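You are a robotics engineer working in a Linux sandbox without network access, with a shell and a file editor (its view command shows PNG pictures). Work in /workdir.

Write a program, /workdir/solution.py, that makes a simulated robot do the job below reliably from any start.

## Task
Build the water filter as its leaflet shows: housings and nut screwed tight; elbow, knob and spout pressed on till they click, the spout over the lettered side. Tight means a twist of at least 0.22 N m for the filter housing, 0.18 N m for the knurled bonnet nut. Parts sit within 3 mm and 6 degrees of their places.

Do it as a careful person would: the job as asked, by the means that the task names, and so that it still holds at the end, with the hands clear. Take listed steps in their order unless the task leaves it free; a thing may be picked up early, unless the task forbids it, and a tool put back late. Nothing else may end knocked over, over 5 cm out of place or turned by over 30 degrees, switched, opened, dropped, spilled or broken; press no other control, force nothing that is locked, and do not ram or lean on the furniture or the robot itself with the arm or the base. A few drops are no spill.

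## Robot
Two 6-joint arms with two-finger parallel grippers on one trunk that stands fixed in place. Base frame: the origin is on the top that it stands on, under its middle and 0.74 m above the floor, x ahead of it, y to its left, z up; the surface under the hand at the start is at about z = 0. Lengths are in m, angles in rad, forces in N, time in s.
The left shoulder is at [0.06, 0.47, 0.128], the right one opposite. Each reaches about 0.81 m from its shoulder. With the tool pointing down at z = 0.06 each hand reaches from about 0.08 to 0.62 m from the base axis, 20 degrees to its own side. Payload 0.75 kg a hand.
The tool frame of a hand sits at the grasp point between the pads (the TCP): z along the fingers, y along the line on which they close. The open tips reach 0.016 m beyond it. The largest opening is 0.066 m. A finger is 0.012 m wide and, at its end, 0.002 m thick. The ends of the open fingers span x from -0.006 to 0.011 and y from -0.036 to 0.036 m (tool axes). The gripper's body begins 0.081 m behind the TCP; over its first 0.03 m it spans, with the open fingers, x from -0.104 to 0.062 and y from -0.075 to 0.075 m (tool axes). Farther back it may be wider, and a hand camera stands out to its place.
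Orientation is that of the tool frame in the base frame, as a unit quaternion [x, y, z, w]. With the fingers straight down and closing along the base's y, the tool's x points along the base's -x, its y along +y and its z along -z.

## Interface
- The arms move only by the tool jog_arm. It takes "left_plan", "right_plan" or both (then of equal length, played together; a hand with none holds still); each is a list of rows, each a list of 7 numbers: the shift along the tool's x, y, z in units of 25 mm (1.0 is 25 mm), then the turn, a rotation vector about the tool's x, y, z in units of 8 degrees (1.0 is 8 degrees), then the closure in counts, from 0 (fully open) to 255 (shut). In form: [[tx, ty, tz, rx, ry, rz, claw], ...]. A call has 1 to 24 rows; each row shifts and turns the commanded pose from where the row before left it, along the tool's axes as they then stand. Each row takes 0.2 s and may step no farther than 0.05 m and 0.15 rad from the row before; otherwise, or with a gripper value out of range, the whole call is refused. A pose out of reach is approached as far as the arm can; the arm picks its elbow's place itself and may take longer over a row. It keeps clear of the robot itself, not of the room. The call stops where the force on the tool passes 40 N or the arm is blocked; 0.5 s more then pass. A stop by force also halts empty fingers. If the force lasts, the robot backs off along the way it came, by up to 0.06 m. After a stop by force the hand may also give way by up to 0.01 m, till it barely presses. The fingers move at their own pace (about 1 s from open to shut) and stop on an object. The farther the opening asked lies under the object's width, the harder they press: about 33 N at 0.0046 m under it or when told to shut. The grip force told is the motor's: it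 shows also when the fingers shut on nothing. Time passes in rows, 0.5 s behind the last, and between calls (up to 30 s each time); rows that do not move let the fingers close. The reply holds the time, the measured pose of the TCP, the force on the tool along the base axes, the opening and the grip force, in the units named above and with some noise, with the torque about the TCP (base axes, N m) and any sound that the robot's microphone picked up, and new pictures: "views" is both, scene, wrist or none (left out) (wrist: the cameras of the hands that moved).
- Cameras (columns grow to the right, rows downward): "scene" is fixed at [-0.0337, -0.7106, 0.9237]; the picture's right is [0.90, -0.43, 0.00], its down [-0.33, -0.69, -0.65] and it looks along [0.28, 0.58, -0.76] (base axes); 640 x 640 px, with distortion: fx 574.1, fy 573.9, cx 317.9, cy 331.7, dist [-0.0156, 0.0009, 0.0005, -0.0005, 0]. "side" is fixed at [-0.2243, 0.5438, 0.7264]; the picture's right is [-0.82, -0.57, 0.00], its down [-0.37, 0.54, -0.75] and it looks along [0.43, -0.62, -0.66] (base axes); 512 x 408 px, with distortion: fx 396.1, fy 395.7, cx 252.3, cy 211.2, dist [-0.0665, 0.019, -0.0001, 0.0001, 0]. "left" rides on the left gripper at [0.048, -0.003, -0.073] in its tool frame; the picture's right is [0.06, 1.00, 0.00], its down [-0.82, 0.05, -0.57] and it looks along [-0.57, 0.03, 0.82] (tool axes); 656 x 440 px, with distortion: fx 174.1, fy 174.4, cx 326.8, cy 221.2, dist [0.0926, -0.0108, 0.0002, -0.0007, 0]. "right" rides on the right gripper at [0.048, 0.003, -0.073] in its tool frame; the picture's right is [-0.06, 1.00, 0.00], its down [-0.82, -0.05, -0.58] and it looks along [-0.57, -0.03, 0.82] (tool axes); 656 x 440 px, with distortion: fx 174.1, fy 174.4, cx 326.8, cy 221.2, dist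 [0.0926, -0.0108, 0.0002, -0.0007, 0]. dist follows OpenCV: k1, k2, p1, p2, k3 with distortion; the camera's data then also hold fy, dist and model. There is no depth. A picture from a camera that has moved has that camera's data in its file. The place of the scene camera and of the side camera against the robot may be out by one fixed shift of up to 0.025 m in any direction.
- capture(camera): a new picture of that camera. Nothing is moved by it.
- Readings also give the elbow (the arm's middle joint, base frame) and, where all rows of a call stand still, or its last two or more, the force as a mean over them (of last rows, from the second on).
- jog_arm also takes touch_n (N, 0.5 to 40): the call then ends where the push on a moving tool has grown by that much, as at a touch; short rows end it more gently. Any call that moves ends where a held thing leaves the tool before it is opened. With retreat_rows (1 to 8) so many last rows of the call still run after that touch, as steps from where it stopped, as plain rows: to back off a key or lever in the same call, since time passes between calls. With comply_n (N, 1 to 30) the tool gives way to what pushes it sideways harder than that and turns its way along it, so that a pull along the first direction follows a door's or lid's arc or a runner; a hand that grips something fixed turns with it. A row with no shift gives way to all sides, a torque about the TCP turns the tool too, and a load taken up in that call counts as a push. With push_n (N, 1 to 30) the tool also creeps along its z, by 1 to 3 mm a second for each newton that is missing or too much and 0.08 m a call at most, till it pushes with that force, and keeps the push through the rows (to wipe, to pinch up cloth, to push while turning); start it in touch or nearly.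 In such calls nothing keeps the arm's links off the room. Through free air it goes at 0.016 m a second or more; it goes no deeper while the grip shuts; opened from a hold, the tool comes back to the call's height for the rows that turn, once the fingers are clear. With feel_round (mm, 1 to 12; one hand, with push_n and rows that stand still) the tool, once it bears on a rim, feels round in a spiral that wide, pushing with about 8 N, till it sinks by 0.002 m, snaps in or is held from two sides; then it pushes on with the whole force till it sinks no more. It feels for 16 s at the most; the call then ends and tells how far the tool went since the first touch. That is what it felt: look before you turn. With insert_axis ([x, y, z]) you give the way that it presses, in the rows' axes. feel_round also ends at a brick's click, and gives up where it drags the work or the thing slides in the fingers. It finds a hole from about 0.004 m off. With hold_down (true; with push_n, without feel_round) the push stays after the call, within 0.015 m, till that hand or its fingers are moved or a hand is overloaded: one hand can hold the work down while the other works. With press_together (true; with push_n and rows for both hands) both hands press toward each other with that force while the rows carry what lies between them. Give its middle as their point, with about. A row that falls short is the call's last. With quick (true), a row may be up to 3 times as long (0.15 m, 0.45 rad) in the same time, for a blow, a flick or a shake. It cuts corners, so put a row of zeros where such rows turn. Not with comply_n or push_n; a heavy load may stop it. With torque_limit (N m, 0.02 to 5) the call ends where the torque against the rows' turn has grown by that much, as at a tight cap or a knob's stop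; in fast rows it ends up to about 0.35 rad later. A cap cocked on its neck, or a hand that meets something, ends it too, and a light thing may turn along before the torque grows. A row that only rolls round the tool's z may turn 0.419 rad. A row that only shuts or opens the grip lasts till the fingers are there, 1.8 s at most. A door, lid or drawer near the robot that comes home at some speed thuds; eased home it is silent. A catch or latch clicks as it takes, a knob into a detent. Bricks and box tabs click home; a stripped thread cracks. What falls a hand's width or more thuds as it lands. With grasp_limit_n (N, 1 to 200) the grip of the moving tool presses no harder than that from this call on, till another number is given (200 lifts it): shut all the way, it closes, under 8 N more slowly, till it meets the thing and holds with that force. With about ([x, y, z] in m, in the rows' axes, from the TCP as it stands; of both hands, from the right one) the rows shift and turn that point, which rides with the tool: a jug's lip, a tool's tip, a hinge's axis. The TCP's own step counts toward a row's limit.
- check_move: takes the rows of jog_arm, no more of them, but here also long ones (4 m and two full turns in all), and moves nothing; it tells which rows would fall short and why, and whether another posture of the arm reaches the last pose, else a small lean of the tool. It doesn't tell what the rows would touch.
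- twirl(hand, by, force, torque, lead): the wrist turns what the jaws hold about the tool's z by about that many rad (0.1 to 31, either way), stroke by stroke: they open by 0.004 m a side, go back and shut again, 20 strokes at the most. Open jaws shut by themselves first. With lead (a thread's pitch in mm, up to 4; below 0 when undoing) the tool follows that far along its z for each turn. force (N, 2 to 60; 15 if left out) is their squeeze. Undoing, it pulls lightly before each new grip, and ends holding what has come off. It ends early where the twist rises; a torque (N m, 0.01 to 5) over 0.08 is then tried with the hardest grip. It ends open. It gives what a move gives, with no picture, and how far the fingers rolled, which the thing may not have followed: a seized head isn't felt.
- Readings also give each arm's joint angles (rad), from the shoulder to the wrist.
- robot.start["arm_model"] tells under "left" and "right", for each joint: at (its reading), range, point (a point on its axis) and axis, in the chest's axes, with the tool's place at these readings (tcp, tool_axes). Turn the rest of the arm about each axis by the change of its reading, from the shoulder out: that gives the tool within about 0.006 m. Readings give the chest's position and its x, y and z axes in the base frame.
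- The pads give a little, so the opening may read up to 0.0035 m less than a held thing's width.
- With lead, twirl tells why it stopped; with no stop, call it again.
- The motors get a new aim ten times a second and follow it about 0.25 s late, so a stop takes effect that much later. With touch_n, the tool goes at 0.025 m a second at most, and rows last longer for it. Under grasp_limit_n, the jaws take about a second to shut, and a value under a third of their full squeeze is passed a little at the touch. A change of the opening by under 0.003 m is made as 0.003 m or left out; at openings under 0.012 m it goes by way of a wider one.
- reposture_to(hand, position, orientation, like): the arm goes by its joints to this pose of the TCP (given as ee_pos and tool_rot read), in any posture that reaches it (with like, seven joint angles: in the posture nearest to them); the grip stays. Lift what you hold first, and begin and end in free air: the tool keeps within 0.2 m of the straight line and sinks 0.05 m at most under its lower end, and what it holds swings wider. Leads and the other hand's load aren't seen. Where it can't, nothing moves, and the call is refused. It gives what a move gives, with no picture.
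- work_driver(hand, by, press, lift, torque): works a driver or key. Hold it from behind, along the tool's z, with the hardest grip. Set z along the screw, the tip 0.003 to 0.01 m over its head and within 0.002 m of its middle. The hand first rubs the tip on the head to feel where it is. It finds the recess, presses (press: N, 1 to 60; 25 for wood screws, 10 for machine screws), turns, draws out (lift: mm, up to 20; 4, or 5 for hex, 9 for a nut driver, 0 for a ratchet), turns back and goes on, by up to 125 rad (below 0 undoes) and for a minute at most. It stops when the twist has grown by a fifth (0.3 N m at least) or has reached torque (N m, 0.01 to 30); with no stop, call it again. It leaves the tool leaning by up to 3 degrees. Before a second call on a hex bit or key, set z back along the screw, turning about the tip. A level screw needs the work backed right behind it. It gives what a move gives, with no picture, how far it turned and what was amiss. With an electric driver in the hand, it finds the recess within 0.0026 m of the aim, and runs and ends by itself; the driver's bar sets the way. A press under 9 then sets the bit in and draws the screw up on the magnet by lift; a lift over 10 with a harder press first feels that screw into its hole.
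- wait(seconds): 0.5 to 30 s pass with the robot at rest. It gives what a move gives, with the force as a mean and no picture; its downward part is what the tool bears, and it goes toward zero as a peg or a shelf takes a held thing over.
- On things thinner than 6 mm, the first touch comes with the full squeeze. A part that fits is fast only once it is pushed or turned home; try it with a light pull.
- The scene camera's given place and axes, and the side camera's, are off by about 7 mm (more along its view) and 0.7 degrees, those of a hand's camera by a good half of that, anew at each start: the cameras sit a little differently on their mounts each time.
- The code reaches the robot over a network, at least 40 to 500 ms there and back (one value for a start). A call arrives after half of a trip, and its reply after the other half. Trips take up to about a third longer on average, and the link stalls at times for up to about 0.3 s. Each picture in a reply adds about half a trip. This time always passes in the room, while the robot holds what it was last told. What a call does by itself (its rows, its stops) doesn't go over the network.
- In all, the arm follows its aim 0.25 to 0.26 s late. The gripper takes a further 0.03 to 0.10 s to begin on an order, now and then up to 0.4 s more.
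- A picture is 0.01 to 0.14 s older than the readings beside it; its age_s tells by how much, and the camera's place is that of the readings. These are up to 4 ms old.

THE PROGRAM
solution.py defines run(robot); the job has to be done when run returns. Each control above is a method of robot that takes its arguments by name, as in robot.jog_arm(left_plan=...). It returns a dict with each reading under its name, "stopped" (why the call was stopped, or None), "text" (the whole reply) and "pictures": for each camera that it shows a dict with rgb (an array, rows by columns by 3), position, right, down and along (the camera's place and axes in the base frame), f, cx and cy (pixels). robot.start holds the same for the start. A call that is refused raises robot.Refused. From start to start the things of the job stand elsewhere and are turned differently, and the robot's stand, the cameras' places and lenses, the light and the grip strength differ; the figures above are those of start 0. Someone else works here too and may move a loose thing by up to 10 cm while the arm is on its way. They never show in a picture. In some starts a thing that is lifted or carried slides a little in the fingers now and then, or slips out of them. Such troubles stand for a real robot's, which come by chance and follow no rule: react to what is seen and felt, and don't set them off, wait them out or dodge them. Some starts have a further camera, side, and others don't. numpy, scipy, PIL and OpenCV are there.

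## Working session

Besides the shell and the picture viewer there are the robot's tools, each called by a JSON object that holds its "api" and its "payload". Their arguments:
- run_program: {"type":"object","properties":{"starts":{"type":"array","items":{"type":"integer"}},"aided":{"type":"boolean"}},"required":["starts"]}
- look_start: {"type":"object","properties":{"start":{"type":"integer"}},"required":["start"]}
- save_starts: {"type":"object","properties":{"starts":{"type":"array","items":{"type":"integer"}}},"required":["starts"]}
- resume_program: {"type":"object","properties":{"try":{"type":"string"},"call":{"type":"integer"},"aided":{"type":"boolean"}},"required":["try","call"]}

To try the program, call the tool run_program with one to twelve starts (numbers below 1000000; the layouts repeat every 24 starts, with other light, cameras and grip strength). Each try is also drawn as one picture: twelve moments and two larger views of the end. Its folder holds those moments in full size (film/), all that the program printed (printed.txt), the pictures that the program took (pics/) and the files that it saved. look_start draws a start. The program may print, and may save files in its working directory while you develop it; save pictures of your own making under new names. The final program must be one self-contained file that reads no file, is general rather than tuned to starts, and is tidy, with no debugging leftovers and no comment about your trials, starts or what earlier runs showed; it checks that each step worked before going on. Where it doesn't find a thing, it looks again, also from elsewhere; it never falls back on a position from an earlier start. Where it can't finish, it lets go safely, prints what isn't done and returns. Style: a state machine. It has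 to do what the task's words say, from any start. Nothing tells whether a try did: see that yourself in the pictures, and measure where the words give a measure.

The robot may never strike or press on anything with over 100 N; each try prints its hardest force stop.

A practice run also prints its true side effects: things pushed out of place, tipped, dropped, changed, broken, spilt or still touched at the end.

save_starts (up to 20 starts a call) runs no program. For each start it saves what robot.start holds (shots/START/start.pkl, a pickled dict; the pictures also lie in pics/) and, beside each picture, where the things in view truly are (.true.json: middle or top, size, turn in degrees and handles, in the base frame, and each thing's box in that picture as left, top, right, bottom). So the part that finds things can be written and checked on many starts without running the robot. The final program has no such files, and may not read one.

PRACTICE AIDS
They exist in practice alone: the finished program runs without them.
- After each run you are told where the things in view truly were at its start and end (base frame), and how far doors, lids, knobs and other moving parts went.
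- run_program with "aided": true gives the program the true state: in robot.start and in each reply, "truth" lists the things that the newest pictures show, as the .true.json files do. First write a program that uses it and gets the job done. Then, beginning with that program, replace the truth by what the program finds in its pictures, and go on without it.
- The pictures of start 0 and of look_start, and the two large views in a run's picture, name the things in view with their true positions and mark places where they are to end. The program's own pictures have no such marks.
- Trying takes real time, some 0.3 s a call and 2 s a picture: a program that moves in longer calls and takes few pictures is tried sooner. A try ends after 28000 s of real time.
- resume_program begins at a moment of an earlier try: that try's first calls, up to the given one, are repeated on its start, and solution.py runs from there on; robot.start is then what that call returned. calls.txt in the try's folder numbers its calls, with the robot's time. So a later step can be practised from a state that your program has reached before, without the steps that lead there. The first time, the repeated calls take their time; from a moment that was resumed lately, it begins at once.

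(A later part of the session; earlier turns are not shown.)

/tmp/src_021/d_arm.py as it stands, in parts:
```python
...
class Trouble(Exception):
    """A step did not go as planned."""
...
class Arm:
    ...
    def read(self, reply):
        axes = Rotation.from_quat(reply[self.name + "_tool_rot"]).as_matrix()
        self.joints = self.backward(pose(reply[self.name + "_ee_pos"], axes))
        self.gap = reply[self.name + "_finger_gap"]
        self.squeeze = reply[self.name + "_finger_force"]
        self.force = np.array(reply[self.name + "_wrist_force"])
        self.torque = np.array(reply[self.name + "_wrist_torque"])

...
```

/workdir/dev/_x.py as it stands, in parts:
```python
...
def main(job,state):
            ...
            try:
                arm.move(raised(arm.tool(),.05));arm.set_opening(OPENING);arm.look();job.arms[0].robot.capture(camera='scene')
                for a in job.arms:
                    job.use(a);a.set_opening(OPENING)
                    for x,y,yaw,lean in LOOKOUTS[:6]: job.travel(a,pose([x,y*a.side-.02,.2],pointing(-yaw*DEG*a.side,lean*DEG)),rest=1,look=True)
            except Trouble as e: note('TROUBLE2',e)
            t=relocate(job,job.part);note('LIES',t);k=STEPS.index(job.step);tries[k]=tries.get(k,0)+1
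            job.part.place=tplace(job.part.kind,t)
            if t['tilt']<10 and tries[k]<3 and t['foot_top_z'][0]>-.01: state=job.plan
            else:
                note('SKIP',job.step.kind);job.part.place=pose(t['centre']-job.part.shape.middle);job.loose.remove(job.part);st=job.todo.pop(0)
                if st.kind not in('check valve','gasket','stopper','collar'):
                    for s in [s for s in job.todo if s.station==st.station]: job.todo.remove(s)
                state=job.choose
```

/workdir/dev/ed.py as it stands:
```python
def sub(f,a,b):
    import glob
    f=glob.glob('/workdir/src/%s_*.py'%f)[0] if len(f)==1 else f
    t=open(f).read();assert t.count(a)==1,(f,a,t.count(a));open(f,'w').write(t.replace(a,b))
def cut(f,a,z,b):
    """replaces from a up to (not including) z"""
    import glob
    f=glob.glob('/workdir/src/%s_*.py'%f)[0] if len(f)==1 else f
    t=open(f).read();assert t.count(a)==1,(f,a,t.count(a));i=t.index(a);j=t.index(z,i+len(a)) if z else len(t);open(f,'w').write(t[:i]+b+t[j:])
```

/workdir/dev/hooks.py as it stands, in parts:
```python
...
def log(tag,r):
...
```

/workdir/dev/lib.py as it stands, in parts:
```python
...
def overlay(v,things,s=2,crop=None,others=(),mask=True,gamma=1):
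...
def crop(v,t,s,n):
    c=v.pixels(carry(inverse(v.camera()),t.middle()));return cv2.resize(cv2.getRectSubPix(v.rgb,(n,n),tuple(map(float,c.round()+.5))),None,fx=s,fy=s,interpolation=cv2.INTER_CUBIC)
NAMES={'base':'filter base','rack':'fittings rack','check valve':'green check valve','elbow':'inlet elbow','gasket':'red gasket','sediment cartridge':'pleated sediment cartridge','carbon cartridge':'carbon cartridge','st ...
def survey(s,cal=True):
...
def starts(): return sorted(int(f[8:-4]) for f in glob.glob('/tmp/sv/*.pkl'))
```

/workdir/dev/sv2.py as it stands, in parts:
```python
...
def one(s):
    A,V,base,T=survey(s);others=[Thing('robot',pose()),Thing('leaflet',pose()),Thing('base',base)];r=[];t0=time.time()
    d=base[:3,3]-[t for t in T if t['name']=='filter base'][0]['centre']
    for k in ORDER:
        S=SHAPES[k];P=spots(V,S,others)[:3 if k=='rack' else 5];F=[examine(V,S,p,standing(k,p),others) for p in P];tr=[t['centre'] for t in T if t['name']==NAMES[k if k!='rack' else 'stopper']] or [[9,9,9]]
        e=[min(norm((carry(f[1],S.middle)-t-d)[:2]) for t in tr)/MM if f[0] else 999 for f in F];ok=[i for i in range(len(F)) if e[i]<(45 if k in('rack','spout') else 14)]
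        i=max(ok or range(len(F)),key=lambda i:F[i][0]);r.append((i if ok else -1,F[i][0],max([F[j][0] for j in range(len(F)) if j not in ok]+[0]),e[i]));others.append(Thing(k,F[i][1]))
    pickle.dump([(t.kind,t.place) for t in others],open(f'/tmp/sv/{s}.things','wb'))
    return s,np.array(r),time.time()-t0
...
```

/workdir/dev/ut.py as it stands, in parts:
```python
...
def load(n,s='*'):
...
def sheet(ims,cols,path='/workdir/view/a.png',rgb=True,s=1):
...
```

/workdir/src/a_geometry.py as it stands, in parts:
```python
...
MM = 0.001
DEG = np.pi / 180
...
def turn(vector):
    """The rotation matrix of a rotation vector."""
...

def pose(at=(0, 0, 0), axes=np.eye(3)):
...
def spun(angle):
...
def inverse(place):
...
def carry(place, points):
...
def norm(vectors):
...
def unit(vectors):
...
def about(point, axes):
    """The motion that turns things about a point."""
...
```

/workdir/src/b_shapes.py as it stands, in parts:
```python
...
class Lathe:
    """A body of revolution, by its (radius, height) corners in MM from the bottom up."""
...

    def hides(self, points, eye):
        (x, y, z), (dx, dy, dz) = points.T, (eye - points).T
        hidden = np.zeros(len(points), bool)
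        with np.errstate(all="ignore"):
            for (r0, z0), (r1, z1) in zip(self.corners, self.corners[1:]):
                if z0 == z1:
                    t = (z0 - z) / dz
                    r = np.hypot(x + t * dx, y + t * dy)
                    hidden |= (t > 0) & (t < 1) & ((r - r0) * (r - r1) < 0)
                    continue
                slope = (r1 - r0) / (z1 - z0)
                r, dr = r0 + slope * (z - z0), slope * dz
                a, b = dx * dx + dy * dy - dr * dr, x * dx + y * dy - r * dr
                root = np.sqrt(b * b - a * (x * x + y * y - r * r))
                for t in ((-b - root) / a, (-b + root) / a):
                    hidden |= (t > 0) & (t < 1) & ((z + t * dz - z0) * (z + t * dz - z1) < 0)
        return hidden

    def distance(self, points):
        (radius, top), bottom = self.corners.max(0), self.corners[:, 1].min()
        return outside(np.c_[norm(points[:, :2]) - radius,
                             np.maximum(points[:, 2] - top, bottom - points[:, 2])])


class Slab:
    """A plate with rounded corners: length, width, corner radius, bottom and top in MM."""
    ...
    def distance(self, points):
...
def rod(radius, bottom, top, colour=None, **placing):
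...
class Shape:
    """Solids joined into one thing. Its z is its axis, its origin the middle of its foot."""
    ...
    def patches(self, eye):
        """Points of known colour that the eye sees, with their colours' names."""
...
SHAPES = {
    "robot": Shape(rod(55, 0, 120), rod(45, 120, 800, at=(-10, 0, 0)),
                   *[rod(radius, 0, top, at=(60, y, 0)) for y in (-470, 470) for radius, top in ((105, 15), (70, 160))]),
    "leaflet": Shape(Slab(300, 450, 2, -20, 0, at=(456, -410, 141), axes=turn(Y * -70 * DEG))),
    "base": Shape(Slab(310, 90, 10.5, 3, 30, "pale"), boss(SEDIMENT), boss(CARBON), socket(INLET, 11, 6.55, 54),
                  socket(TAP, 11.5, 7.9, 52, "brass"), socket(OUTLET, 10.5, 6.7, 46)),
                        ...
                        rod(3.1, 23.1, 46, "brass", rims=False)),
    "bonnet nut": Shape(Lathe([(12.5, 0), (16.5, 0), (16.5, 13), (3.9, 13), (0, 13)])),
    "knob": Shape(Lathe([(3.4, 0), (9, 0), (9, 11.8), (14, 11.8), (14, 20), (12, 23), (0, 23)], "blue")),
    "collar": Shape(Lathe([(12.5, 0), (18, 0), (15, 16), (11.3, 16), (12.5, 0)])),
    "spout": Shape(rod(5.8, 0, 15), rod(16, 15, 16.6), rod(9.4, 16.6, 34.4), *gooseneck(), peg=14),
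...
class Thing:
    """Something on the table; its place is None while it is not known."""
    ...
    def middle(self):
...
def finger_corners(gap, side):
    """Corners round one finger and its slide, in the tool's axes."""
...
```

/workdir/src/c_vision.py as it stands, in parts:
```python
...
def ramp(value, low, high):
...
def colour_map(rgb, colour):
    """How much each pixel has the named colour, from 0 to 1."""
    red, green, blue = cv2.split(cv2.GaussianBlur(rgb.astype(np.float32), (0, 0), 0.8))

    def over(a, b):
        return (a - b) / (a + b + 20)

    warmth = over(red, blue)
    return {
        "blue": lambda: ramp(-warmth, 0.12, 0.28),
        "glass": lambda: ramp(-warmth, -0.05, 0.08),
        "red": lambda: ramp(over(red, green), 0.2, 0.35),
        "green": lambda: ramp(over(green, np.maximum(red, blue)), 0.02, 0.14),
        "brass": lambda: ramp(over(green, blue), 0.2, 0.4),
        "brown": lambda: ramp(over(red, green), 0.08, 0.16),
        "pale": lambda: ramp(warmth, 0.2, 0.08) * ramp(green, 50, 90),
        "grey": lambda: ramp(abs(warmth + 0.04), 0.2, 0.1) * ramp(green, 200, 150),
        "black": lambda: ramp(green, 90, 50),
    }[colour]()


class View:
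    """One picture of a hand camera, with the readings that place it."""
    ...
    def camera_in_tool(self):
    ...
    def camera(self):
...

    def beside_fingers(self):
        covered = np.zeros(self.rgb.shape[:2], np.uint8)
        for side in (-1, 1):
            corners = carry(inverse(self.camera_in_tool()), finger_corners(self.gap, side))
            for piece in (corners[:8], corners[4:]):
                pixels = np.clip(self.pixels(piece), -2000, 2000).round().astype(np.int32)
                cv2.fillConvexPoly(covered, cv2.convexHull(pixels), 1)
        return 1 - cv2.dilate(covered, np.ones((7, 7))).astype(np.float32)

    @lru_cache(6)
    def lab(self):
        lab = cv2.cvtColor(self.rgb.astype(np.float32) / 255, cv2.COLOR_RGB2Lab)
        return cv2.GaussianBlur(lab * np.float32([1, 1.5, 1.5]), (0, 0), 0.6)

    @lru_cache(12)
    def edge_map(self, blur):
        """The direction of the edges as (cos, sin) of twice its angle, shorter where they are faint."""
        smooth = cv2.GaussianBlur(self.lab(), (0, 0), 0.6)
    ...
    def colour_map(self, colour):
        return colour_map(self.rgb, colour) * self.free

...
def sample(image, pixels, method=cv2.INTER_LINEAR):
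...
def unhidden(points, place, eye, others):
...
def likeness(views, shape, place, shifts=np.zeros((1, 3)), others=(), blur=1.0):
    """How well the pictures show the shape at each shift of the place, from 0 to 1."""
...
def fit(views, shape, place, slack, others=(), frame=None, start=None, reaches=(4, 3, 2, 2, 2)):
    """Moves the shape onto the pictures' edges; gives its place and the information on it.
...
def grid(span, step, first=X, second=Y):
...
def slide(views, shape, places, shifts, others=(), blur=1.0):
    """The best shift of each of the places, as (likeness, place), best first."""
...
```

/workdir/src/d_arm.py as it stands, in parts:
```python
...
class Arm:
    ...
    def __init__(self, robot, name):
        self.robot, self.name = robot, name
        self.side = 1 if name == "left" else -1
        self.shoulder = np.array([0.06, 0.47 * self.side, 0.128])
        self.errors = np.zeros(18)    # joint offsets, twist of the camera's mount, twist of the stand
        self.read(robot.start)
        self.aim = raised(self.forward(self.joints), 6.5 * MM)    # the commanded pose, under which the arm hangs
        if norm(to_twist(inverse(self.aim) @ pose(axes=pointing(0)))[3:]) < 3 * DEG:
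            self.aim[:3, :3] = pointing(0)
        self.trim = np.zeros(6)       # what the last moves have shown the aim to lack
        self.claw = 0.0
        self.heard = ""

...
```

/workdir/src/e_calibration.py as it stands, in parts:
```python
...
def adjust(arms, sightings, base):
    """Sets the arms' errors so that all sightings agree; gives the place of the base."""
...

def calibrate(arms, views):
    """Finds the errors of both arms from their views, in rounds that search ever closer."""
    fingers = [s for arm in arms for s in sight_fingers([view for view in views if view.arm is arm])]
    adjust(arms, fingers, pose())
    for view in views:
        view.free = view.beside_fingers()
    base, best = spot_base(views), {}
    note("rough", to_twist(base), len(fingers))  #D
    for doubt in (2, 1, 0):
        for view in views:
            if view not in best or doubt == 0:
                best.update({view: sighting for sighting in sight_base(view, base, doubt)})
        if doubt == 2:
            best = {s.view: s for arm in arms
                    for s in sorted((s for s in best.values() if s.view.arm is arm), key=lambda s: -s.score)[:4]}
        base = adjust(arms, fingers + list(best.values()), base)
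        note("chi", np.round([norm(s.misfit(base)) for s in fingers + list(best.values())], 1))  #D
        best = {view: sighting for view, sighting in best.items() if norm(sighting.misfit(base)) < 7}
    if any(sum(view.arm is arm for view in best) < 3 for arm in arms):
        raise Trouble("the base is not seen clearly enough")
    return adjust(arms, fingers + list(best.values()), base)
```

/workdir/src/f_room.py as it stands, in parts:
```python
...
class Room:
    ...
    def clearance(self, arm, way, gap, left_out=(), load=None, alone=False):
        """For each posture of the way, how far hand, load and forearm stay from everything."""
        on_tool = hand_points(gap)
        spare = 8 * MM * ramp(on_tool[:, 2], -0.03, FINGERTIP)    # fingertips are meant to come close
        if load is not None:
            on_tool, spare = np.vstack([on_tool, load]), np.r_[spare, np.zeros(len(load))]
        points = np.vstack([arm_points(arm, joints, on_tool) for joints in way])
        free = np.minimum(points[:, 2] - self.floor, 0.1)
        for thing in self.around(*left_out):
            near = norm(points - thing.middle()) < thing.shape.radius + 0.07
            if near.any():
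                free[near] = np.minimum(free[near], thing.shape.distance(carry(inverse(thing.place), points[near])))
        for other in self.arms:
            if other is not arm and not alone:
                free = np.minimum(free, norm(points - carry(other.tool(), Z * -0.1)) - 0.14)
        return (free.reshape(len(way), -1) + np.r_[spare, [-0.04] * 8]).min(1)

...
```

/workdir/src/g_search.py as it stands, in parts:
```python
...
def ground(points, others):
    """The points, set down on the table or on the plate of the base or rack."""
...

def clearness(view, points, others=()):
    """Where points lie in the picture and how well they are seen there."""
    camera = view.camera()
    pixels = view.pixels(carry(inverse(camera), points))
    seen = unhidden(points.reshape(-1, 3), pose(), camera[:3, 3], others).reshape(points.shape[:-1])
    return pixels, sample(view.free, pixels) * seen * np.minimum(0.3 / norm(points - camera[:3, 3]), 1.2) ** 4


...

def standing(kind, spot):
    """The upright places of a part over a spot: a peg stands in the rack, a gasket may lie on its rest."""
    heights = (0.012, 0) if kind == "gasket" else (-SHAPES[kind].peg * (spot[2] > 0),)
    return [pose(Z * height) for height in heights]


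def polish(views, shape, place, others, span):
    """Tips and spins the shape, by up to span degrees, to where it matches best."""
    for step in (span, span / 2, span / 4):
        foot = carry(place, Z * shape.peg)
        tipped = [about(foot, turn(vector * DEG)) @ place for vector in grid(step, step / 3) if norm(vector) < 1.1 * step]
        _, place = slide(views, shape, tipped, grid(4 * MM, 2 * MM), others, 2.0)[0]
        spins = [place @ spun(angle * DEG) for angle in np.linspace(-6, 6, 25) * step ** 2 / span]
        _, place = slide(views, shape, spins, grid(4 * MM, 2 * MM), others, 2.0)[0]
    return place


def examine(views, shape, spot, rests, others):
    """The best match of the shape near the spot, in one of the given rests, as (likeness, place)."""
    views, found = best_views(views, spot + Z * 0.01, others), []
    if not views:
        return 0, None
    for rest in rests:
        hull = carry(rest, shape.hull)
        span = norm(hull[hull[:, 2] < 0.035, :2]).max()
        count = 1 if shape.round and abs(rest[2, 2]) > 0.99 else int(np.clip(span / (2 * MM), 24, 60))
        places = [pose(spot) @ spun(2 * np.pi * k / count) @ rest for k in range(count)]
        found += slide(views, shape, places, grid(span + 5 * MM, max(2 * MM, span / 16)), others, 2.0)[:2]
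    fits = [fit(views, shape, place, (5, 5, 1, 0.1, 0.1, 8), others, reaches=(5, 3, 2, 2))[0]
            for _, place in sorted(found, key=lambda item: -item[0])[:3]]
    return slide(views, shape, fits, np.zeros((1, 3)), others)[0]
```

View /workdir/view/a.png

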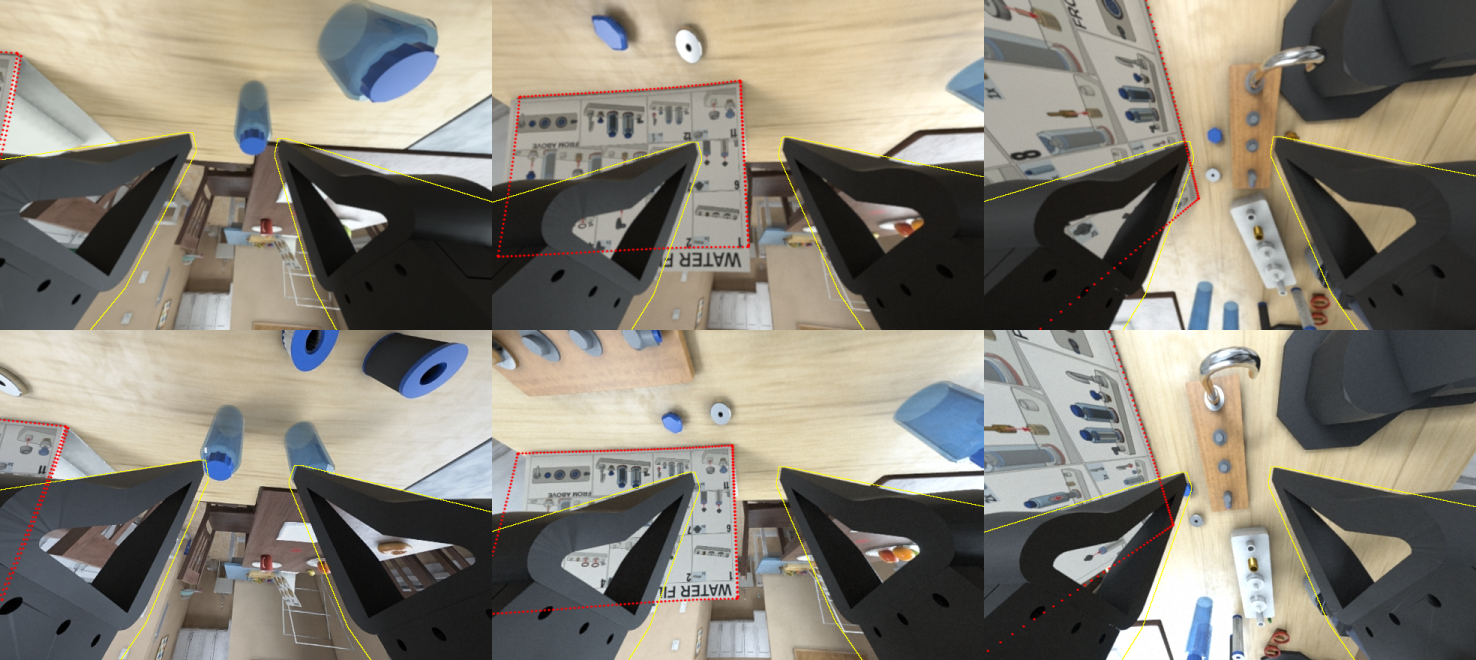

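```bash
cd /workdir/dev && export OMP_NUM_THREADS=1 OPENBLAS_NUM_THREADS=1 && cat > t9.py <<'E'
from lib import *
import collections
R=collections.defaultdict(list)
for s in starts():
    if s==15:continue
    A,V,base,T=survey(s);d=(base[:3,3]-[t for t in T if t['name']=='filter base'][0]['centre'])*[1,1,0];Th=[Thing('robot',pose()),Thing('base',base)]
    for t in T:
        k=[k for k,n in NAMES.items() if n==t['name']]
        if k and k[0] not in('base','spout','elbow'): Th.append(Thing(k[0],pose(np.r_[t['centre'][:2],t['foot_top_z'][0]]+d)))
    st=[t.place[:3,3] for t in Th if t.kind=='stopper']
    if len(st)==2: Th.append(Thing('rack',pose((st[0]+st[1])/2*[1,1,0]+[0,.01,0])@spun(np.arctan2(*(st[1]-st[0])[1::-1]))))
    w=Thing('rack',pose([.25,0,-.022]));w.shape=Shape(Slab(500,400,4,0,22,'wood'));Th.append(w)
    for a in A:
        C=collections.defaultdict(list)
        for v in V:
            if v.arm is not a:continue
            eye=v.camera()[:3,3]
            for t in Th[1:]:
                if not t.shape.colours or norm(t.middle()-eye)>.36:continue
                p,c=t.shape.patches(carry(inverse(t.place),eye))
                if not len(p):continue
                px,cl=clearness(v,carry(t.place,p)[None],[o for o in Th if o is not t]);col=sample(v.rgb,px)[0]
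                for x,n in zip(col[cl[0]>.3],c[cl[0]>.3]):C[(t.kind[:8],str(n))].append(x)
        wh=np.median(C[('base','pale')],0);g=wh.mean()/wh
        for k,c in C.items():
            if len(c)<12:continue
            f=lambda c:np.median([(c[:,0]-c[:,2])/(c[:,0]+c[:,2]+20),(c[:,0]-c[:,1])/(c[:,0]+c[:,1]+20),(c[:,1]-c[:,2])/(c[:,2]+c[:,1]+20)],1)*100
            c=np.array(c,float);R[k].append(np.r_[f(c),f(c*g),np.median(c[:,1])])
for k,r in sorted(R.items()): r=np.array(r);print(str(k).ljust(22),len(r),' '.join('%s %d..%d'%(n,a,b) for n,a,b in zip('rb rg gb |rb rg gb G'.split(),np.percentile(r,4,0),np.percentile(r,96,0))))
E
python t9.py
```

```text
('base', 'brass')      42 rb 29..44 rg 5..12 gb 23..33 |rb 32..41 rg 8..11 gb 24..32 G 79..123
('base', 'pale')       42 rb -6..4 rg -4..1 gb -2..3 |rb 0..0 rg 0..0 gb 0..0 G 200..253
('carbon c', 'black')  21 rb -1..13 rg -1..5 gb 0..7 |rb 3..10 rg 1..4 gb 1..6 G 38..64
('carbon c', 'blue')   21 rb -36..-13 rg -15..-4 gb -21..-9 |rb -32..-12 rg -14..-2 gb -20..-9 G 90..125
('check va', 'green')  25 rb -2..11 rg -24..-6 gb 18..28 |rb 0..12 rg -24..-7 gb 15..26 G 107..168
('gasket', 'red')      23 rb 34..49 rg 23..37 gb 6..14 |rb 37..47 rg 24..38 gb 8..12 G 58..91
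('housing', 'blue')    34 rb -48..-22 rg -24..-7 gb -27..-15 |rb -44..-21 rg -22..-7 gb -25..-15 G 75..142
('housing', 'glass')   31 rb -13..2 rg -8..0 gb -6..3 |rb -11..0 rg -7..-1 gb -5..1 G 102..144
('knob', 'blue')       21 rb -42..-22 rg -19..-7 gb -25..-15 |rb -40..-22 rg -17..-7 gb -24..-15 G 99..141
('rack', 'brown')      21 rb 21..33 rg 8..14 gb 12..20 |rb 24..32 rg 11..13 gb 13..19 G 120..175
('rack', 'wood')       42 rb 10..21 rg 1..7 gb 7..14 |rb 15..18 rg 5..6 gb 10..12 G 154..210
('sediment', 'blue')   31 rb -39..-9 rg -17..-2 gb -23..-6 |rb -36..-7 rg -15..-1 gb -22..-6 G 76..127
('sediment', 'pale')   32 rb 1..14 rg 0..5 gb 1..8 |rb 5..11 rg 1..4 gb 3..6 G 91..155
('stopper', 'grey')    21 rb -9..3 rg -5..1 gb -4..2 |rb -4..0 rg -1..0 gb -2..0 G 102..146
('valve co', 'brass')  21 rb 36..54 rg 9..15 gb 26..41 |rb 38..51 rg 11..15 gb 26..39 G 70..122
```

```bash
cd /workdir/dev && export OMP_NUM_THREADS=1 OPENBLAS_NUM_THREADS=1 && python - <<'E'
from ed import *
cut('c','        "blue": lambda','    }[colour]()','''        "blue": lambda: ramp(warmth, -0.08, -0.22),
        "glass": lambda: ramp(warmth, 0.04, -0.04),
        "red": lambda: ramp(over(red, green), 0.16, 0.26),
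        "green": lambda: ramp(over(green, np.maximum(red, blue)), 0.01, 0.1),
        "brass": lambda: ramp(over(green, blue), 0.18, 0.3),
        "brown": lambda: ramp(abs(over(red, green) - 0.13), 0.06, 0.03),
        "pale": lambda: ramp(abs(warmth), 0.17, 0.07) * ramp(green, 50, 90),
        "grey": lambda: ramp(abs(warmth + 0.02), 0.14, 0.07) * ramp(green, 210, 160),
        "black": lambda: ramp(green, 100, 60),
''')
sub('c','colour_map(self.rgb, colour) * self.free','colour_map(self.rgb * self.arm.balance, colour) * self.free')
sub('d','''        self.read(robot.start)
''','''        self.balance = np.ones(3, np.float32)    # gains that undo the camera's colour cast
        self.read(robot.start)
''')
sub('e','def calibrate(arms, views):','''def balance_colours(arm, views, base):
    """Sets the camera's gains so that the white plate of the base shows no tint."""
    plate = SHAPES["base"].solids[0]
    colours = []
    for view in views:
        pixels = view.pixels(carry(inverse(view.camera()) @ base @ plate.place, plate.skin[:1]))
        colours += list(sample(view.rgb, pixels)[sample(view.free, pixels) > 0.99])
    white = np.median(unit(np.float32(colours)), axis=0)
    arm.balance = white.mean() / white
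    View.colour_map.cache_clear()


def calibrate(arms, views):''')
cut('e','    if any(sum(view.arm is arm for view in best) < 3','    return adjust(arms, fingers + list','''    for arm in arms:
        if sum(view.arm is arm for view in best) < 4:
            raise Trouble("the base is not seen clearly enough")
        balance_colours(arm, [view for view in best if view.arm is arm], base)
''')
sub('b','Shape(Slab(300, 450, 2, -20, 0, at=(456, -410, 141), axes=turn(Y * -70 * DEG)))','Shape(Slab(300, 425, 2, -3, 0, "pale", at=(63, 0, 136), axes=turn(Y * -65 * DEG)))')
cut('c','    def beside_fingers(self):','    @lru_cache(6)','''    def polygon(self, points):
        """The convex outline in the picture of points given in the camera's axes."""
        return cv2.convexHull(np.clip(self.pixels(points), -2000, 2000).round().astype(np.int32))

    def beside_fingers(self):
        covered = np.zeros(self.rgb.shape[:2], np.uint8)
        for side in (-1, 1):
            corners = carry(inverse(self.camera_in_tool()), finger_corners(self.gap, side))
            for piece in (corners[:8], corners[4:]):
                cv2.fillConvexPoly(covered, self.polygon(piece), 1)
        return 1 - cv2.dilate(covered, np.ones((7, 7))).astype(np.float32)

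''')
cut('g','def clearness(','def standing(','''def nearness(view, points):
    return np.minimum(0.3 / norm(points - view.camera()[:3, 3]), 1.2) ** 4


def visibility(view, point, others):
    """How well the view shows the surroundings of a point."""
    camera, points = view.camera(), point + grid(0.015, 0.015)
    free = sample(view.free, view.pixels(carry(inverse(camera), points[None])))[0]
    return free.any() and np.mean(free * unhidden(points, pose(), camera[:3, 3], others)) * nearness(view, point)


def best_views(views, point, others):
    ranks = {view: visibility(view, point, others) for view in views}
    return [view for view in sorted(views, key=ranks.get, reverse=True)[:4] if ranks[view] > 0.05]


def unexplained(view, others):
    """The pixels that show none of the known things, or only the flat top of one."""
    mask = view.free.copy()
    for thing in others:
        for solid in thing.shape.solids:
            points = carry(inverse(view.camera()) @ thing.place @ solid.place, solid.hull)
            points = points[points[:, 2] > 0.01]
            if len(points):
                cv2.polylines(mask, [view.polygon(points)], True, 0, 7)
                if thing.kind == "leaflet" or not isinstance(solid, Slab):
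                    cv2.fillConvexPoly(mask, view.polygon(points), 0)
    return mask


def spots(views, shape, others):
    """Places where the views agree on something unknown of the shape's colour, the likeliest first."""
    points = ground(TABLE, others) + Z * 8 * MM
    total, weight = np.log(0.02) * 0.2, 0.2
    for view in views:
        mask = unexplained(view, others)
        cue = cv2.GaussianBlur(ramp(cv2.magnitude(*cv2.split(view.edge_map(1.0))[:2]), 0.3, 0.9) * mask, (0, 0), 3)
        if shape.colours:
            cue = (cue + 0.25) * np.max([view.colour_map(colour) for colour in shape.colours], axis=0)
        pixels = view.pixels(carry(inverse(view.camera()), points))
        clear = sample(mask, pixels) * nearness(view, points)
        total += clear * np.log(sample(cv2.GaussianBlur(cue, (0, 0), 1.5), pixels) + 0.02)
        weight += clear
    odds = cv2.GaussianBlur(np.exp(total / weight), (0, 0), np.ptp(shape.hull, axis=0)[:2].min() / 0.016)
    peaks = (odds == cv2.dilate(odds, np.ones((9, 9)))) & (odds > 0.03)
    return points[peaks][np.argsort(-odds[peaks])] - Z * 8 * MM


''')
sub('b','rod(45, 120, 800, at=(-10, 0, 0))','rod(45, 120, 200, at=(-10, 0, 0)), rod(45, 200, 800, at=(-10, 0, 0))')
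sub('b','((105, 15), (70, 160))','((108, 15), (70, 160))')
sub('g','def standing(','''def find_leaflet(views, others):
    """The leaflet stands at the far side of the table and faces the robot."""
    shape, found = SHAPES["leaflet"], []
    for y in (-0.4, -0.2, 0, 0.2, 0.4):
        near = best_views(views, np.array([0.4, y, 0.02]), others)
        guesses = [pose([0.4, y, 0]) @ spun(angle * DEG) for angle in range(-15, 16, 3)]
        if near:
            _, place = slide(near, shape, guesses, grid(0.11, 8 * MM), others, 2.0)[0]
            place, _ = fit(near, shape, place, (10, 10, 0.1, 0.1, 0.1, 3), others, reaches=(8, 6, 4, 3, 2))
            found.append((likeness(views, shape, place, others=others)[0], place))
    return max(found, key=lambda item: item[0])


def standing(''')
sub('/workdir/dev/sv2.py',"Thing('leaflet',pose()),Thing('base',base)];","Thing('base',base)];lf=find_leaflet(V,others);print(s,round(lf[0],2),np.round(lf[1][:2,3]/MM),end=' ',flush=True);others.append(Thing('leaflet',lf[1]));")
sub('/workdir/dev/lib.py',"    T=[]\n","    if cal:\n        for a in A.values(): balance_colours(a,[v for v in V if v.arm is a],base)\n    T=[]\n")
E
time python sv2.py 1 2 3 6 18 22 7 9
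```

```text
1 0.57 [ 394. -407.] 2 0.49 [ 417. -401.] 3 0.45 [ 400. -434.] 6 0.52 [ 409. -417.] 18 0.52 [ 418. -393.] 22 0.46 [ 350. -406.] 7 0.49 [ 361. -424.] 9 0.52 [ 406. -430.] [1, 2, 3, 6, 18, 22, 7, 9] time 41.86748135089874
rack     rank 0 0 0 0 0 0 0 1 | true 70 68 67 64 64 66 67 65 | false 9 11 7 9 10 31 10 12 | err 17 16 13 15 15 14 14 16
housing  rank 0 1 1 2 3 1 2 1 | true 65 72 68 71 67 68 67 67 | false 5 2 5 2 2 4 5 7 | err 3 1 4 1 8 3 1 3
housing  rank 1 0 1 1 2 1 1 1 | true 62 62 58 68 63 55 64 64 | false 5 3 5 3 2 11 5 7 | err 5 0 2 0 4 2 0 2
carbon c rank 3 2 0 3 1 1 0 0 | true 59 57 59 66 57 61 65 62 | false 6 8 7 12 6 7 7 6 | err 4 0 3 1 6 2 0 3
sediment rank -1 1 2 4 0 3 1 1 | true 7 65 56 62 7 56 59 54 | false 7 12 8 7 7 11 7 8 | err 226 0 3 0 9 2 0 2
gasket   rank 2 2 1 0 1 0 1 1 | true 80 82 82 83 83 80 84 81 | false 0 0 0 0 0 0 2 0 | err 4 0 3 2 3 3 0 2
gasket   rank 0 0 0 1 0 0 0 0 | true 76 81 81 80 75 69 84 80 | false 0 0 0 0 0 0 2 0 | err 5 1 4 1 5 2 0 1
knob     rank 0 0 0 0 0 0 0 0 | true 59 65 65 63 64 63 57 61 | false 12 5 6 5 5 7 7 6 | err 4 1 3 1 5 2 1 4
check va rank 0 0 0 0 0 0 0 0 | true 39 59 43 57 49 26 54 42 | false 0 0 0 0 0 0 0 0 | err 2 0 2 1 4 2 0 2
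valve co rank 0 0 0 0 0 0 0 0 | true 49 51 43 44 43 39 47 38 | false 4 8 7 6 4 5 9 4 | err 4 0 2 1 5 2 0 4
spout    rank 2 1 3 3 -1 2 2 1 | true 35 63 59 57 33 62 64 50 | false 32 35 39 29 33 34 32 32 | err 16 6 5 1 90 2 2 7
elbow    rank 0 0 0 0 0 0 0 0 | true 40 46 38 45 45 36 37 34 | false 27 19 18 17 21 21 21 18 | err 3 1 2 0 5 0 1 3
stopper  rank 0 0 1 1 1 0 1 1 | true 48 50 46 51 46 46 45 46 | false 27 50 26 21 28 32 26 27 | err 4 1 3 1 7 2 0 4
stopper  rank -1 0 0 0 -1 0 0 0 | true 27 50 45 46 28 45 43 45 | false 27 50 26 22 28 32 26 27 | err 175 1 2 0 203 1 0 4
bonnet n rank -1 1 2 1 -1 1 1 1 | true 43 70 71 68 51 73 50 51 | false 43 49 52 49 51 51 57 72 | err 210 0 1 0 308 1 0 2
collar   rank -1 0 0 0 -1 0 0 0 | true 48 62 65 64 39 62 60 63 | false 48 24 20 37 39 21 52 61 | err 202 0 1 1 474 1 0 4
real	3m16.212s
user	6m25.824s
sys	0m1.276s
```

```bash
cd /workdir/dev && export OMP_NUM_THREADS=1 OPENBLAS_NUM_THREADS=1 && cat > sv3.py <<'E'
from lib import *
ims=[]
for a in sys.argv[1:]:
    s,k=a.split(':');A,V,base,T=survey(int(s));Th=[Thing(*t) for t in pickle.load(open(f'/tmp/sv/{s}.things','rb')) if t[1] is not None]
    for t in Th:
        if k in t.kind:
            O=[o for o in Th if o is not t]
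            for v in best_views(V,t.place[:3,3]+Z*.03,O)[:3]: ims.append(lab(crop(v,t,3,50) if k!='spout' else overlay(v,[t],1,150,O),a))
sheet(ims,12)
E
python sv3.py {1,18,7,9,2,3,22,6}:{nut,collar} 1:sed 18:sed {1,18}:spout; python - <<'E'
from lib import *
for s in starts(): print(s,len(survey(s,False)[3]),end='; ')
E
```

```text
1 16; 2 16; 3 16; 4 16; 5 16; 6 16; 7 16; 8 16; 9 16; 10 16; 11 16; 12 16; 13 16; 14 16; 15 16; 16 16; 17 16; 18 16; 19 16; 20 16; 22 16; 23 16; 
```

View /workdir/view/a.png

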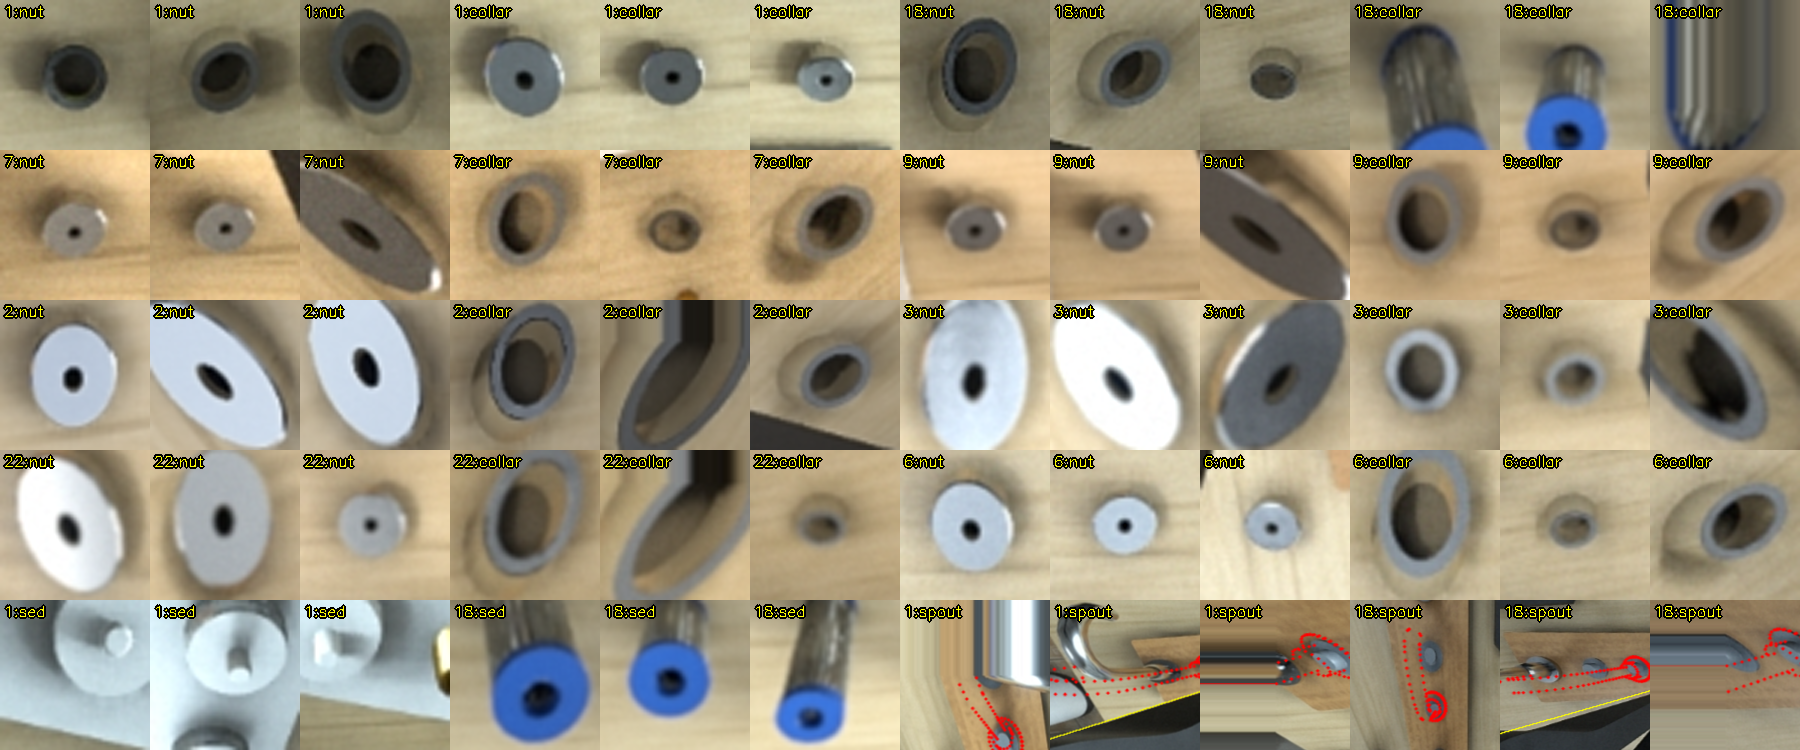

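```bash
cd /workdir/dev && export OMP_NUM_THREADS=1 OPENBLAS_NUM_THREADS=1 && cat > sv4.py <<'E'
from lib import *
ims=[]
for a in sys.argv[1:]:
    s,k=a.split(':');A,V,base,T=survey(int(s));Th=[Thing(*t) for t in pickle.load(open(f'/tmp/sv/{s}.things','rb')) if t[1] is not None]
    i=[k in t.kind for t in Th].index(True);O=Th[:i];S=Th[i].shape
    for p in spots(V,S,O)[:6]:
        sc,pl=examine(V,S,p,standing(Th[i].kind,p),O);vs=best_views(V,p+Z*.01,O)
        ims.append(lab(overlay(vs[0],[Thing(Th[i].kind,pl)],2 if k!='sed' else 1,150),'%.2f %d %d n%d'%(sc,*p[:2]/MM,len(vs))) if vs else np.zeros((9,9,3),np.uint8))
sheet(ims,12)
E
python sv4.py 9:nut 7:nut 2:nut 1:nut 1:sed 18:sed 18:spout 3:spout
```

```text
(no output)
```

View /workdir/view/a.png

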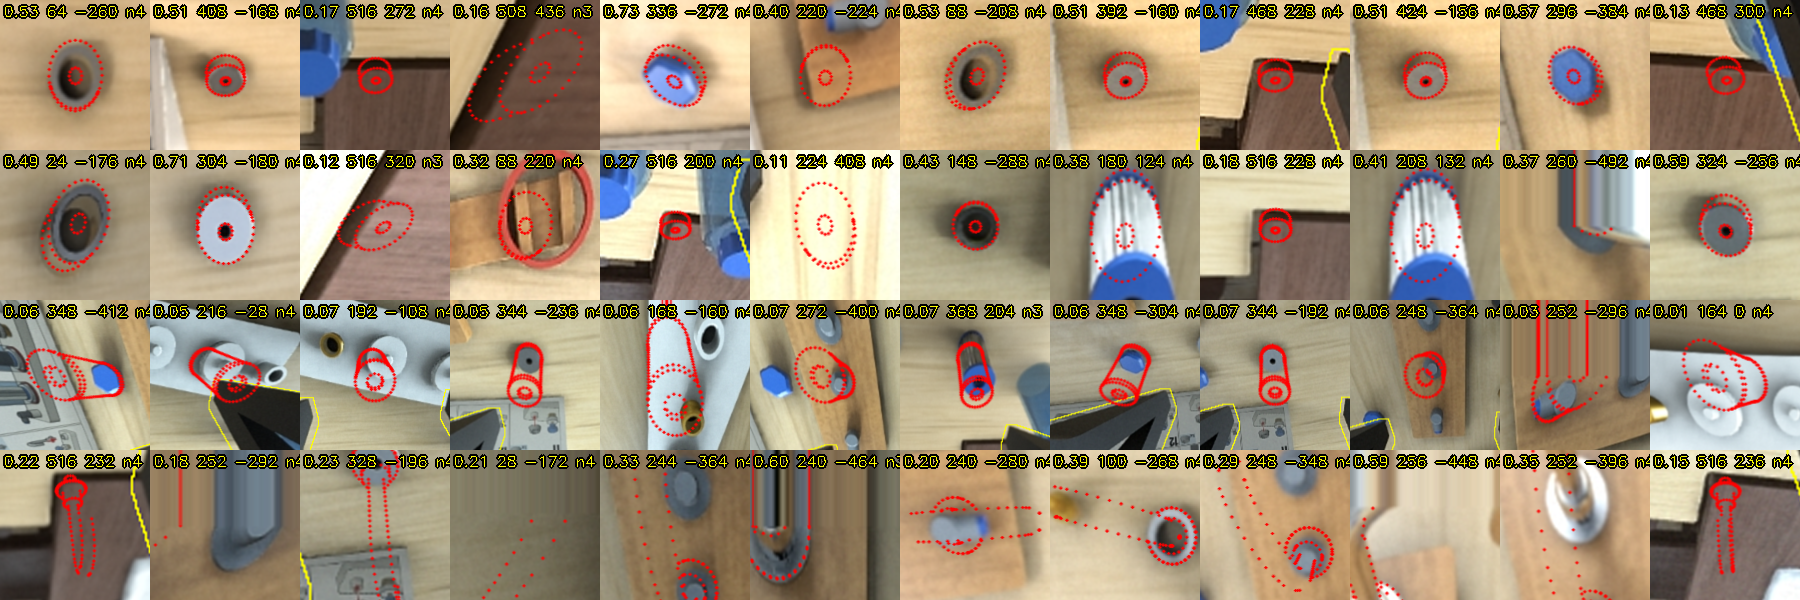

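```bash
cd /workdir/dev && export OMP_NUM_THREADS=1 OPENBLAS_NUM_THREADS=1 && python - <<'E'
from ed import *
sub('c','        "black": lambda','        "steel": lambda: ramp(abs(warmth), 0.15, 0.08),\n        "black": lambda')
sub('b','Shape(Lathe([(12.5, 0), (16.5, 0), (16.5, 13), (3.9, 13), (0, 13)])),','Shape(Lathe([(12.5, 0), (16.5, 0), (16.5, 13), (3.9, 13), (0, 13)]),\n                        Lathe([(12, 13), (4, 13)], "steel", rims=False)),')
sub('b','Shape(Lathe([(12.5, 0), (18, 0), (15, 16), (11.3, 16), (12.5, 0)])),','Shape(Lathe([(12.5, 0), (18, 0), (15, 16), (11.3, 16), (12.5, 0)]),\n                    Lathe([(15, 16), (11.3, 16)], "steel", rims=False)),')
cut('g','def visibility(','def unexplained','''def visibility(view, point, others):
    """How well the view shows the surroundings of a point."""
    camera, points = view.camera(), point + np.vstack([grid(0.01, 0.01), grid(0.03, 0.03) + Z * 0.03])
    free = sample(view.free, view.pixels(carry(inverse(camera), points[None])))[0]
    return free.any() and np.mean(free * unhidden(points, pose(), camera[:3, 3], others)) ** 2 * nearness(view, point)


def best_views(views, point, others):
    ranks = {view: visibility(view, point, others) for view in views}
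    return [view for view in sorted(views, key=ranks.get, reverse=True)[:4] if ranks[view] > 0.03]


''')
cut('g','def spots(','def find_leaflet','''def spots(views, shape, heights, others):
    """Places over which the views agree on something unknown of the shape's colour, the likeliest first."""
    floor = ground(TABLE, others)
    total, weight = np.log(0.02) * 0.2, 0.2
    for view in views:
        mask = unexplained(view, others)
        cue = cv2.GaussianBlur(ramp(cv2.magnitude(*cv2.split(view.edge_map(1.0))[:2]), 0.3, 0.9) * mask, (0, 0), 3)
        if shape.colours - {"steel"}:
            cue = (cue + 0.25) * np.max([view.colour_map(colour) for colour in shape.colours], axis=0)
        for height in heights:
            pixels = view.pixels(carry(inverse(view.camera()), floor + Z * height).astype(np.float32))
            clear = sample(mask, pixels) * nearness(view, floor) / len(heights)
            total += clear * np.log(sample(cv2.GaussianBlur(cue, (0, 0), 2), pixels) + 0.02)
            weight += clear
    size = np.ptp(shape.hull, axis=0)[:2].min()
    odds = cv2.GaussianBlur(np.exp(total / weight), (0, 0), size / 0.016)
    while odds.max() > 0.035:
        spot = floor.reshape(-1, 3)[odds.argmax()]
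        odds[norm((floor - spot)[..., :2]) < size / 2 + 0.012] = 0
        yield spot


''')
cut('g','def standing(',None,'''def polish(views, shape, place, others, span):
    """Tips the shape by up to span degrees and spins it, to where it matches best."""
    for step in (span, span / 2, span / 4):
        foot = carry(place, Z * shape.peg)
        tipped = [about(foot, turn(vector * DEG)) @ place for vector in grid(step, step / 3) if norm(vector) < 1.1 * step]
        _, place = slide(views, shape, tipped, grid(4 * MM, 2 * MM), others, 2.0)[0]
        spins = [place @ spun(angle * DEG) for angle in np.linspace(-6, 6, 25) * step ** 2 / span]
        _, place = slide(views, shape, spins, grid(4 * MM, 2 * MM), others, 2.0)[0]
    return place


def examine(views, shape, spot, rests, others):
    """The best match of the shape near the spot, in one of the given rests, as (likeness, place)."""
    views, found = best_views(views, spot + Z * 0.01, others), []
    for rest in rests * bool(views):
        hull = carry(rest, shape.hull)
        span = norm(hull[hull[:, 2] < 0.035, :2]).max()
        count = 1 if shape.round and abs(rest[2, 2]) > 0.99 else int(np.clip(span / (2 * MM), 24, 60))
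        places = [pose(spot) @ spun(2 * np.pi * k / count) @ rest for k in range(count)]
        found += slide(views, shape, places, grid(span + 8 * MM, max(2 * MM, span / 16)), others, 2.0)[:2]
    fits = [fit(views, shape, place, (5, 5, 1, 0.1, 0.1, 8), others, reaches=(5, 3, 2, 2))[0]
            for _, place in sorted(found, key=lambda item: -item[0])[:3]]
    fits = [place for place in fits if not any(other.distance(carry(place, shape.middle[None])) < 0 for other in others)]
    return (slide(views, shape, fits, np.zeros((1, 3)), others) + [(0, None)])[0]


def find_upright(views, kind, others):
    """Looks for a thing that stands: a peg in a hole of the rack, a gasket on its rest."""
    shape, best = SHAPES[kind], (0, None)
    rest = pose(Z * (0.012 if kind == "gasket" else -shape.peg))
    heights = rest[2, 3] + np.linspace(shape.peg, min(shape.hull[:, 2].max(), 0.1), 5)[1::2]
    for count, spot in enumerate(spots(views, shape, heights, others)):
        if spot[2] > 0 or not shape.peg:
            best = max(best, examine(views, shape, spot, [rest], others), key=lambda item: item[0])
        if best[0] > 0.6 - 0.04 * count:
            break
    return best
''')
sub('b','''    def hides(self, points, eye):
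        hidden = np.zeros(len(points), bool)
        near =''','''    def distance(self, points):
        return self.shape.distance(carry(inverse(self.place), points))

    def hides(self, points, eye):
        hidden = np.zeros(len(points), bool)
        near =''')
sub('f','thing.shape.distance(carry(inverse(thing.place), points[near]))','thing.distance(points[near])')
E
cat > sv2.py <<'E'
"""scores of true and false matches"""
from lib import *
import lib,multiprocessing as mp
ORDER=['gasket','gasket','rack','housing','housing','carbon cartridge','sediment cartridge','knob','check valve','valve core','stopper','stopper','elbow','spout','bonnet nut','collar']
def one(s):
    A,V,base,T=survey(s);others=[Thing('robot',pose()),Thing('base',base)];t0=time.time();lf=find_leaflet(V,others);others.append(Thing('leaflet',lf[1]));r=[];ex=lib.__dict__.setdefault('ex0',lib.examine)
    d=base[:3,3]-[t for t in T if t['name']=='filter base'][0]['centre']
    for k in ORDER:
        S=SHAPES[k];F=[];lib.examine=lambda *a:(F.append(ex(*a)),F[-1])[1];sc,pl=find_upright(V,k,others);tr=[t['centre'] for t in T if t['name']==NAMES[k if k!='rack' else 'stopper']]
        e=[min(norm((carry(f[1],S.middle)-t-d)[:2]) for t in tr)/MM if f[0] else 999 for f in F];ok=[i for i in range(len(F)) if e[i]<(45 if k in('rack','spout') else 15)]
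        i=int(np.argmax([f[0] for f in F]));r.append((i if i in ok else -1,sc,max([F[j][0] for j in range(len(F)) if j not in ok]+[0]),e[i]))
        if i in ok: others.append(Thing(k,pl))
    pickle.dump([(t.kind,t.place) for t in others],open(f'/tmp/sv/{s}.things','wb'))
    return s,np.array(r),time.time()-t0,np.r_[lf[0]*100,lf[1][:2,3]/MM]
R=list(mp.Pool(2).imap(one,list(map(int,sys.argv[1:])) or starts()));N=np.array([r[0] for r in R]);print('time',np.mean([r[2] for r in R]),'leaflet',np.min([r[3] for r in R],0),np.max([r[3] for r in R],0));R=np.array([r[1] for r in R]);f=lambda a:' '.join('%d'%x for x in a)
for i,k in enumerate(ORDER):
    g=R[:,i,0]>=0;print(k[:8].ljust(8),'miss',N[~g],'rank',f(np.sort(R[g,i,0])[-3:]),'| true',f(np.sort(R[g,i,1]*100)[[0,1,2,g.sum()//2]]),'worst',N[g][R[g,i,1].argmin()],'| false',f(np.sort(R[:,i,2]*100)[-3:]),'| err',f(np.sort(R[g,i,3])[-3:]))
E
timeout 570 python sv2.py
```

```text
multiprocessing.pool.RemoteTraceback: 
"""
Traceback (most recent call last):
  File "/workdir/dev/sv2.py", line 10, in one
    e=[min(norm((carry(f[1],S.middle)-t-d)[:2]) for t in tr)/MM if f[0] else 999 for f in F];ok=[i for i in range(len(F)) if e[i]<(45 if k in('rack','spout') else 15)]
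       ~~~^^^^^^^^^^^^^^^^^^^^^^^^^^^^^^^^^^^^^^^^^^^^^^^^^^
ValueError: min() iterable argument is empty
"""

The above exception was the direct cause of the following exception:

Traceback (most recent call last):
  File "/workdir/dev/sv2.py", line 15, in <module>
    R=list(mp.Pool(2).imap(one,list(map(int,sys.argv[1:])) or starts()));N=np.array([r[0] for r in R]);print('time',np.mean([r[2] for r in R]),'leaflet',np.min([r[3] for r in R],0),np.max([r[3] for r in R],0));R=np.array([r[1] for r in R]);f=lambda a:' '.join('%d'%x for x in a)
ValueError: min() iterable argument is empty
```

```bash
cd /workdir/dev && export OMP_NUM_THREADS=1 OPENBLAS_NUM_THREADS=1 && python - <<'E'
from lib import *
for s in starts():
    T=survey(s,False)[3];n=[t['name'] for t in T];m=[k for k in NAMES.values() if k not in n and 'rack' not in k]
    if m: print(s,m,[(t['name'],t['centre'],t['size']) for t in T if t['name'] not in NAMES.values()])
E
```

```text
17 ['green check valve'] []
```

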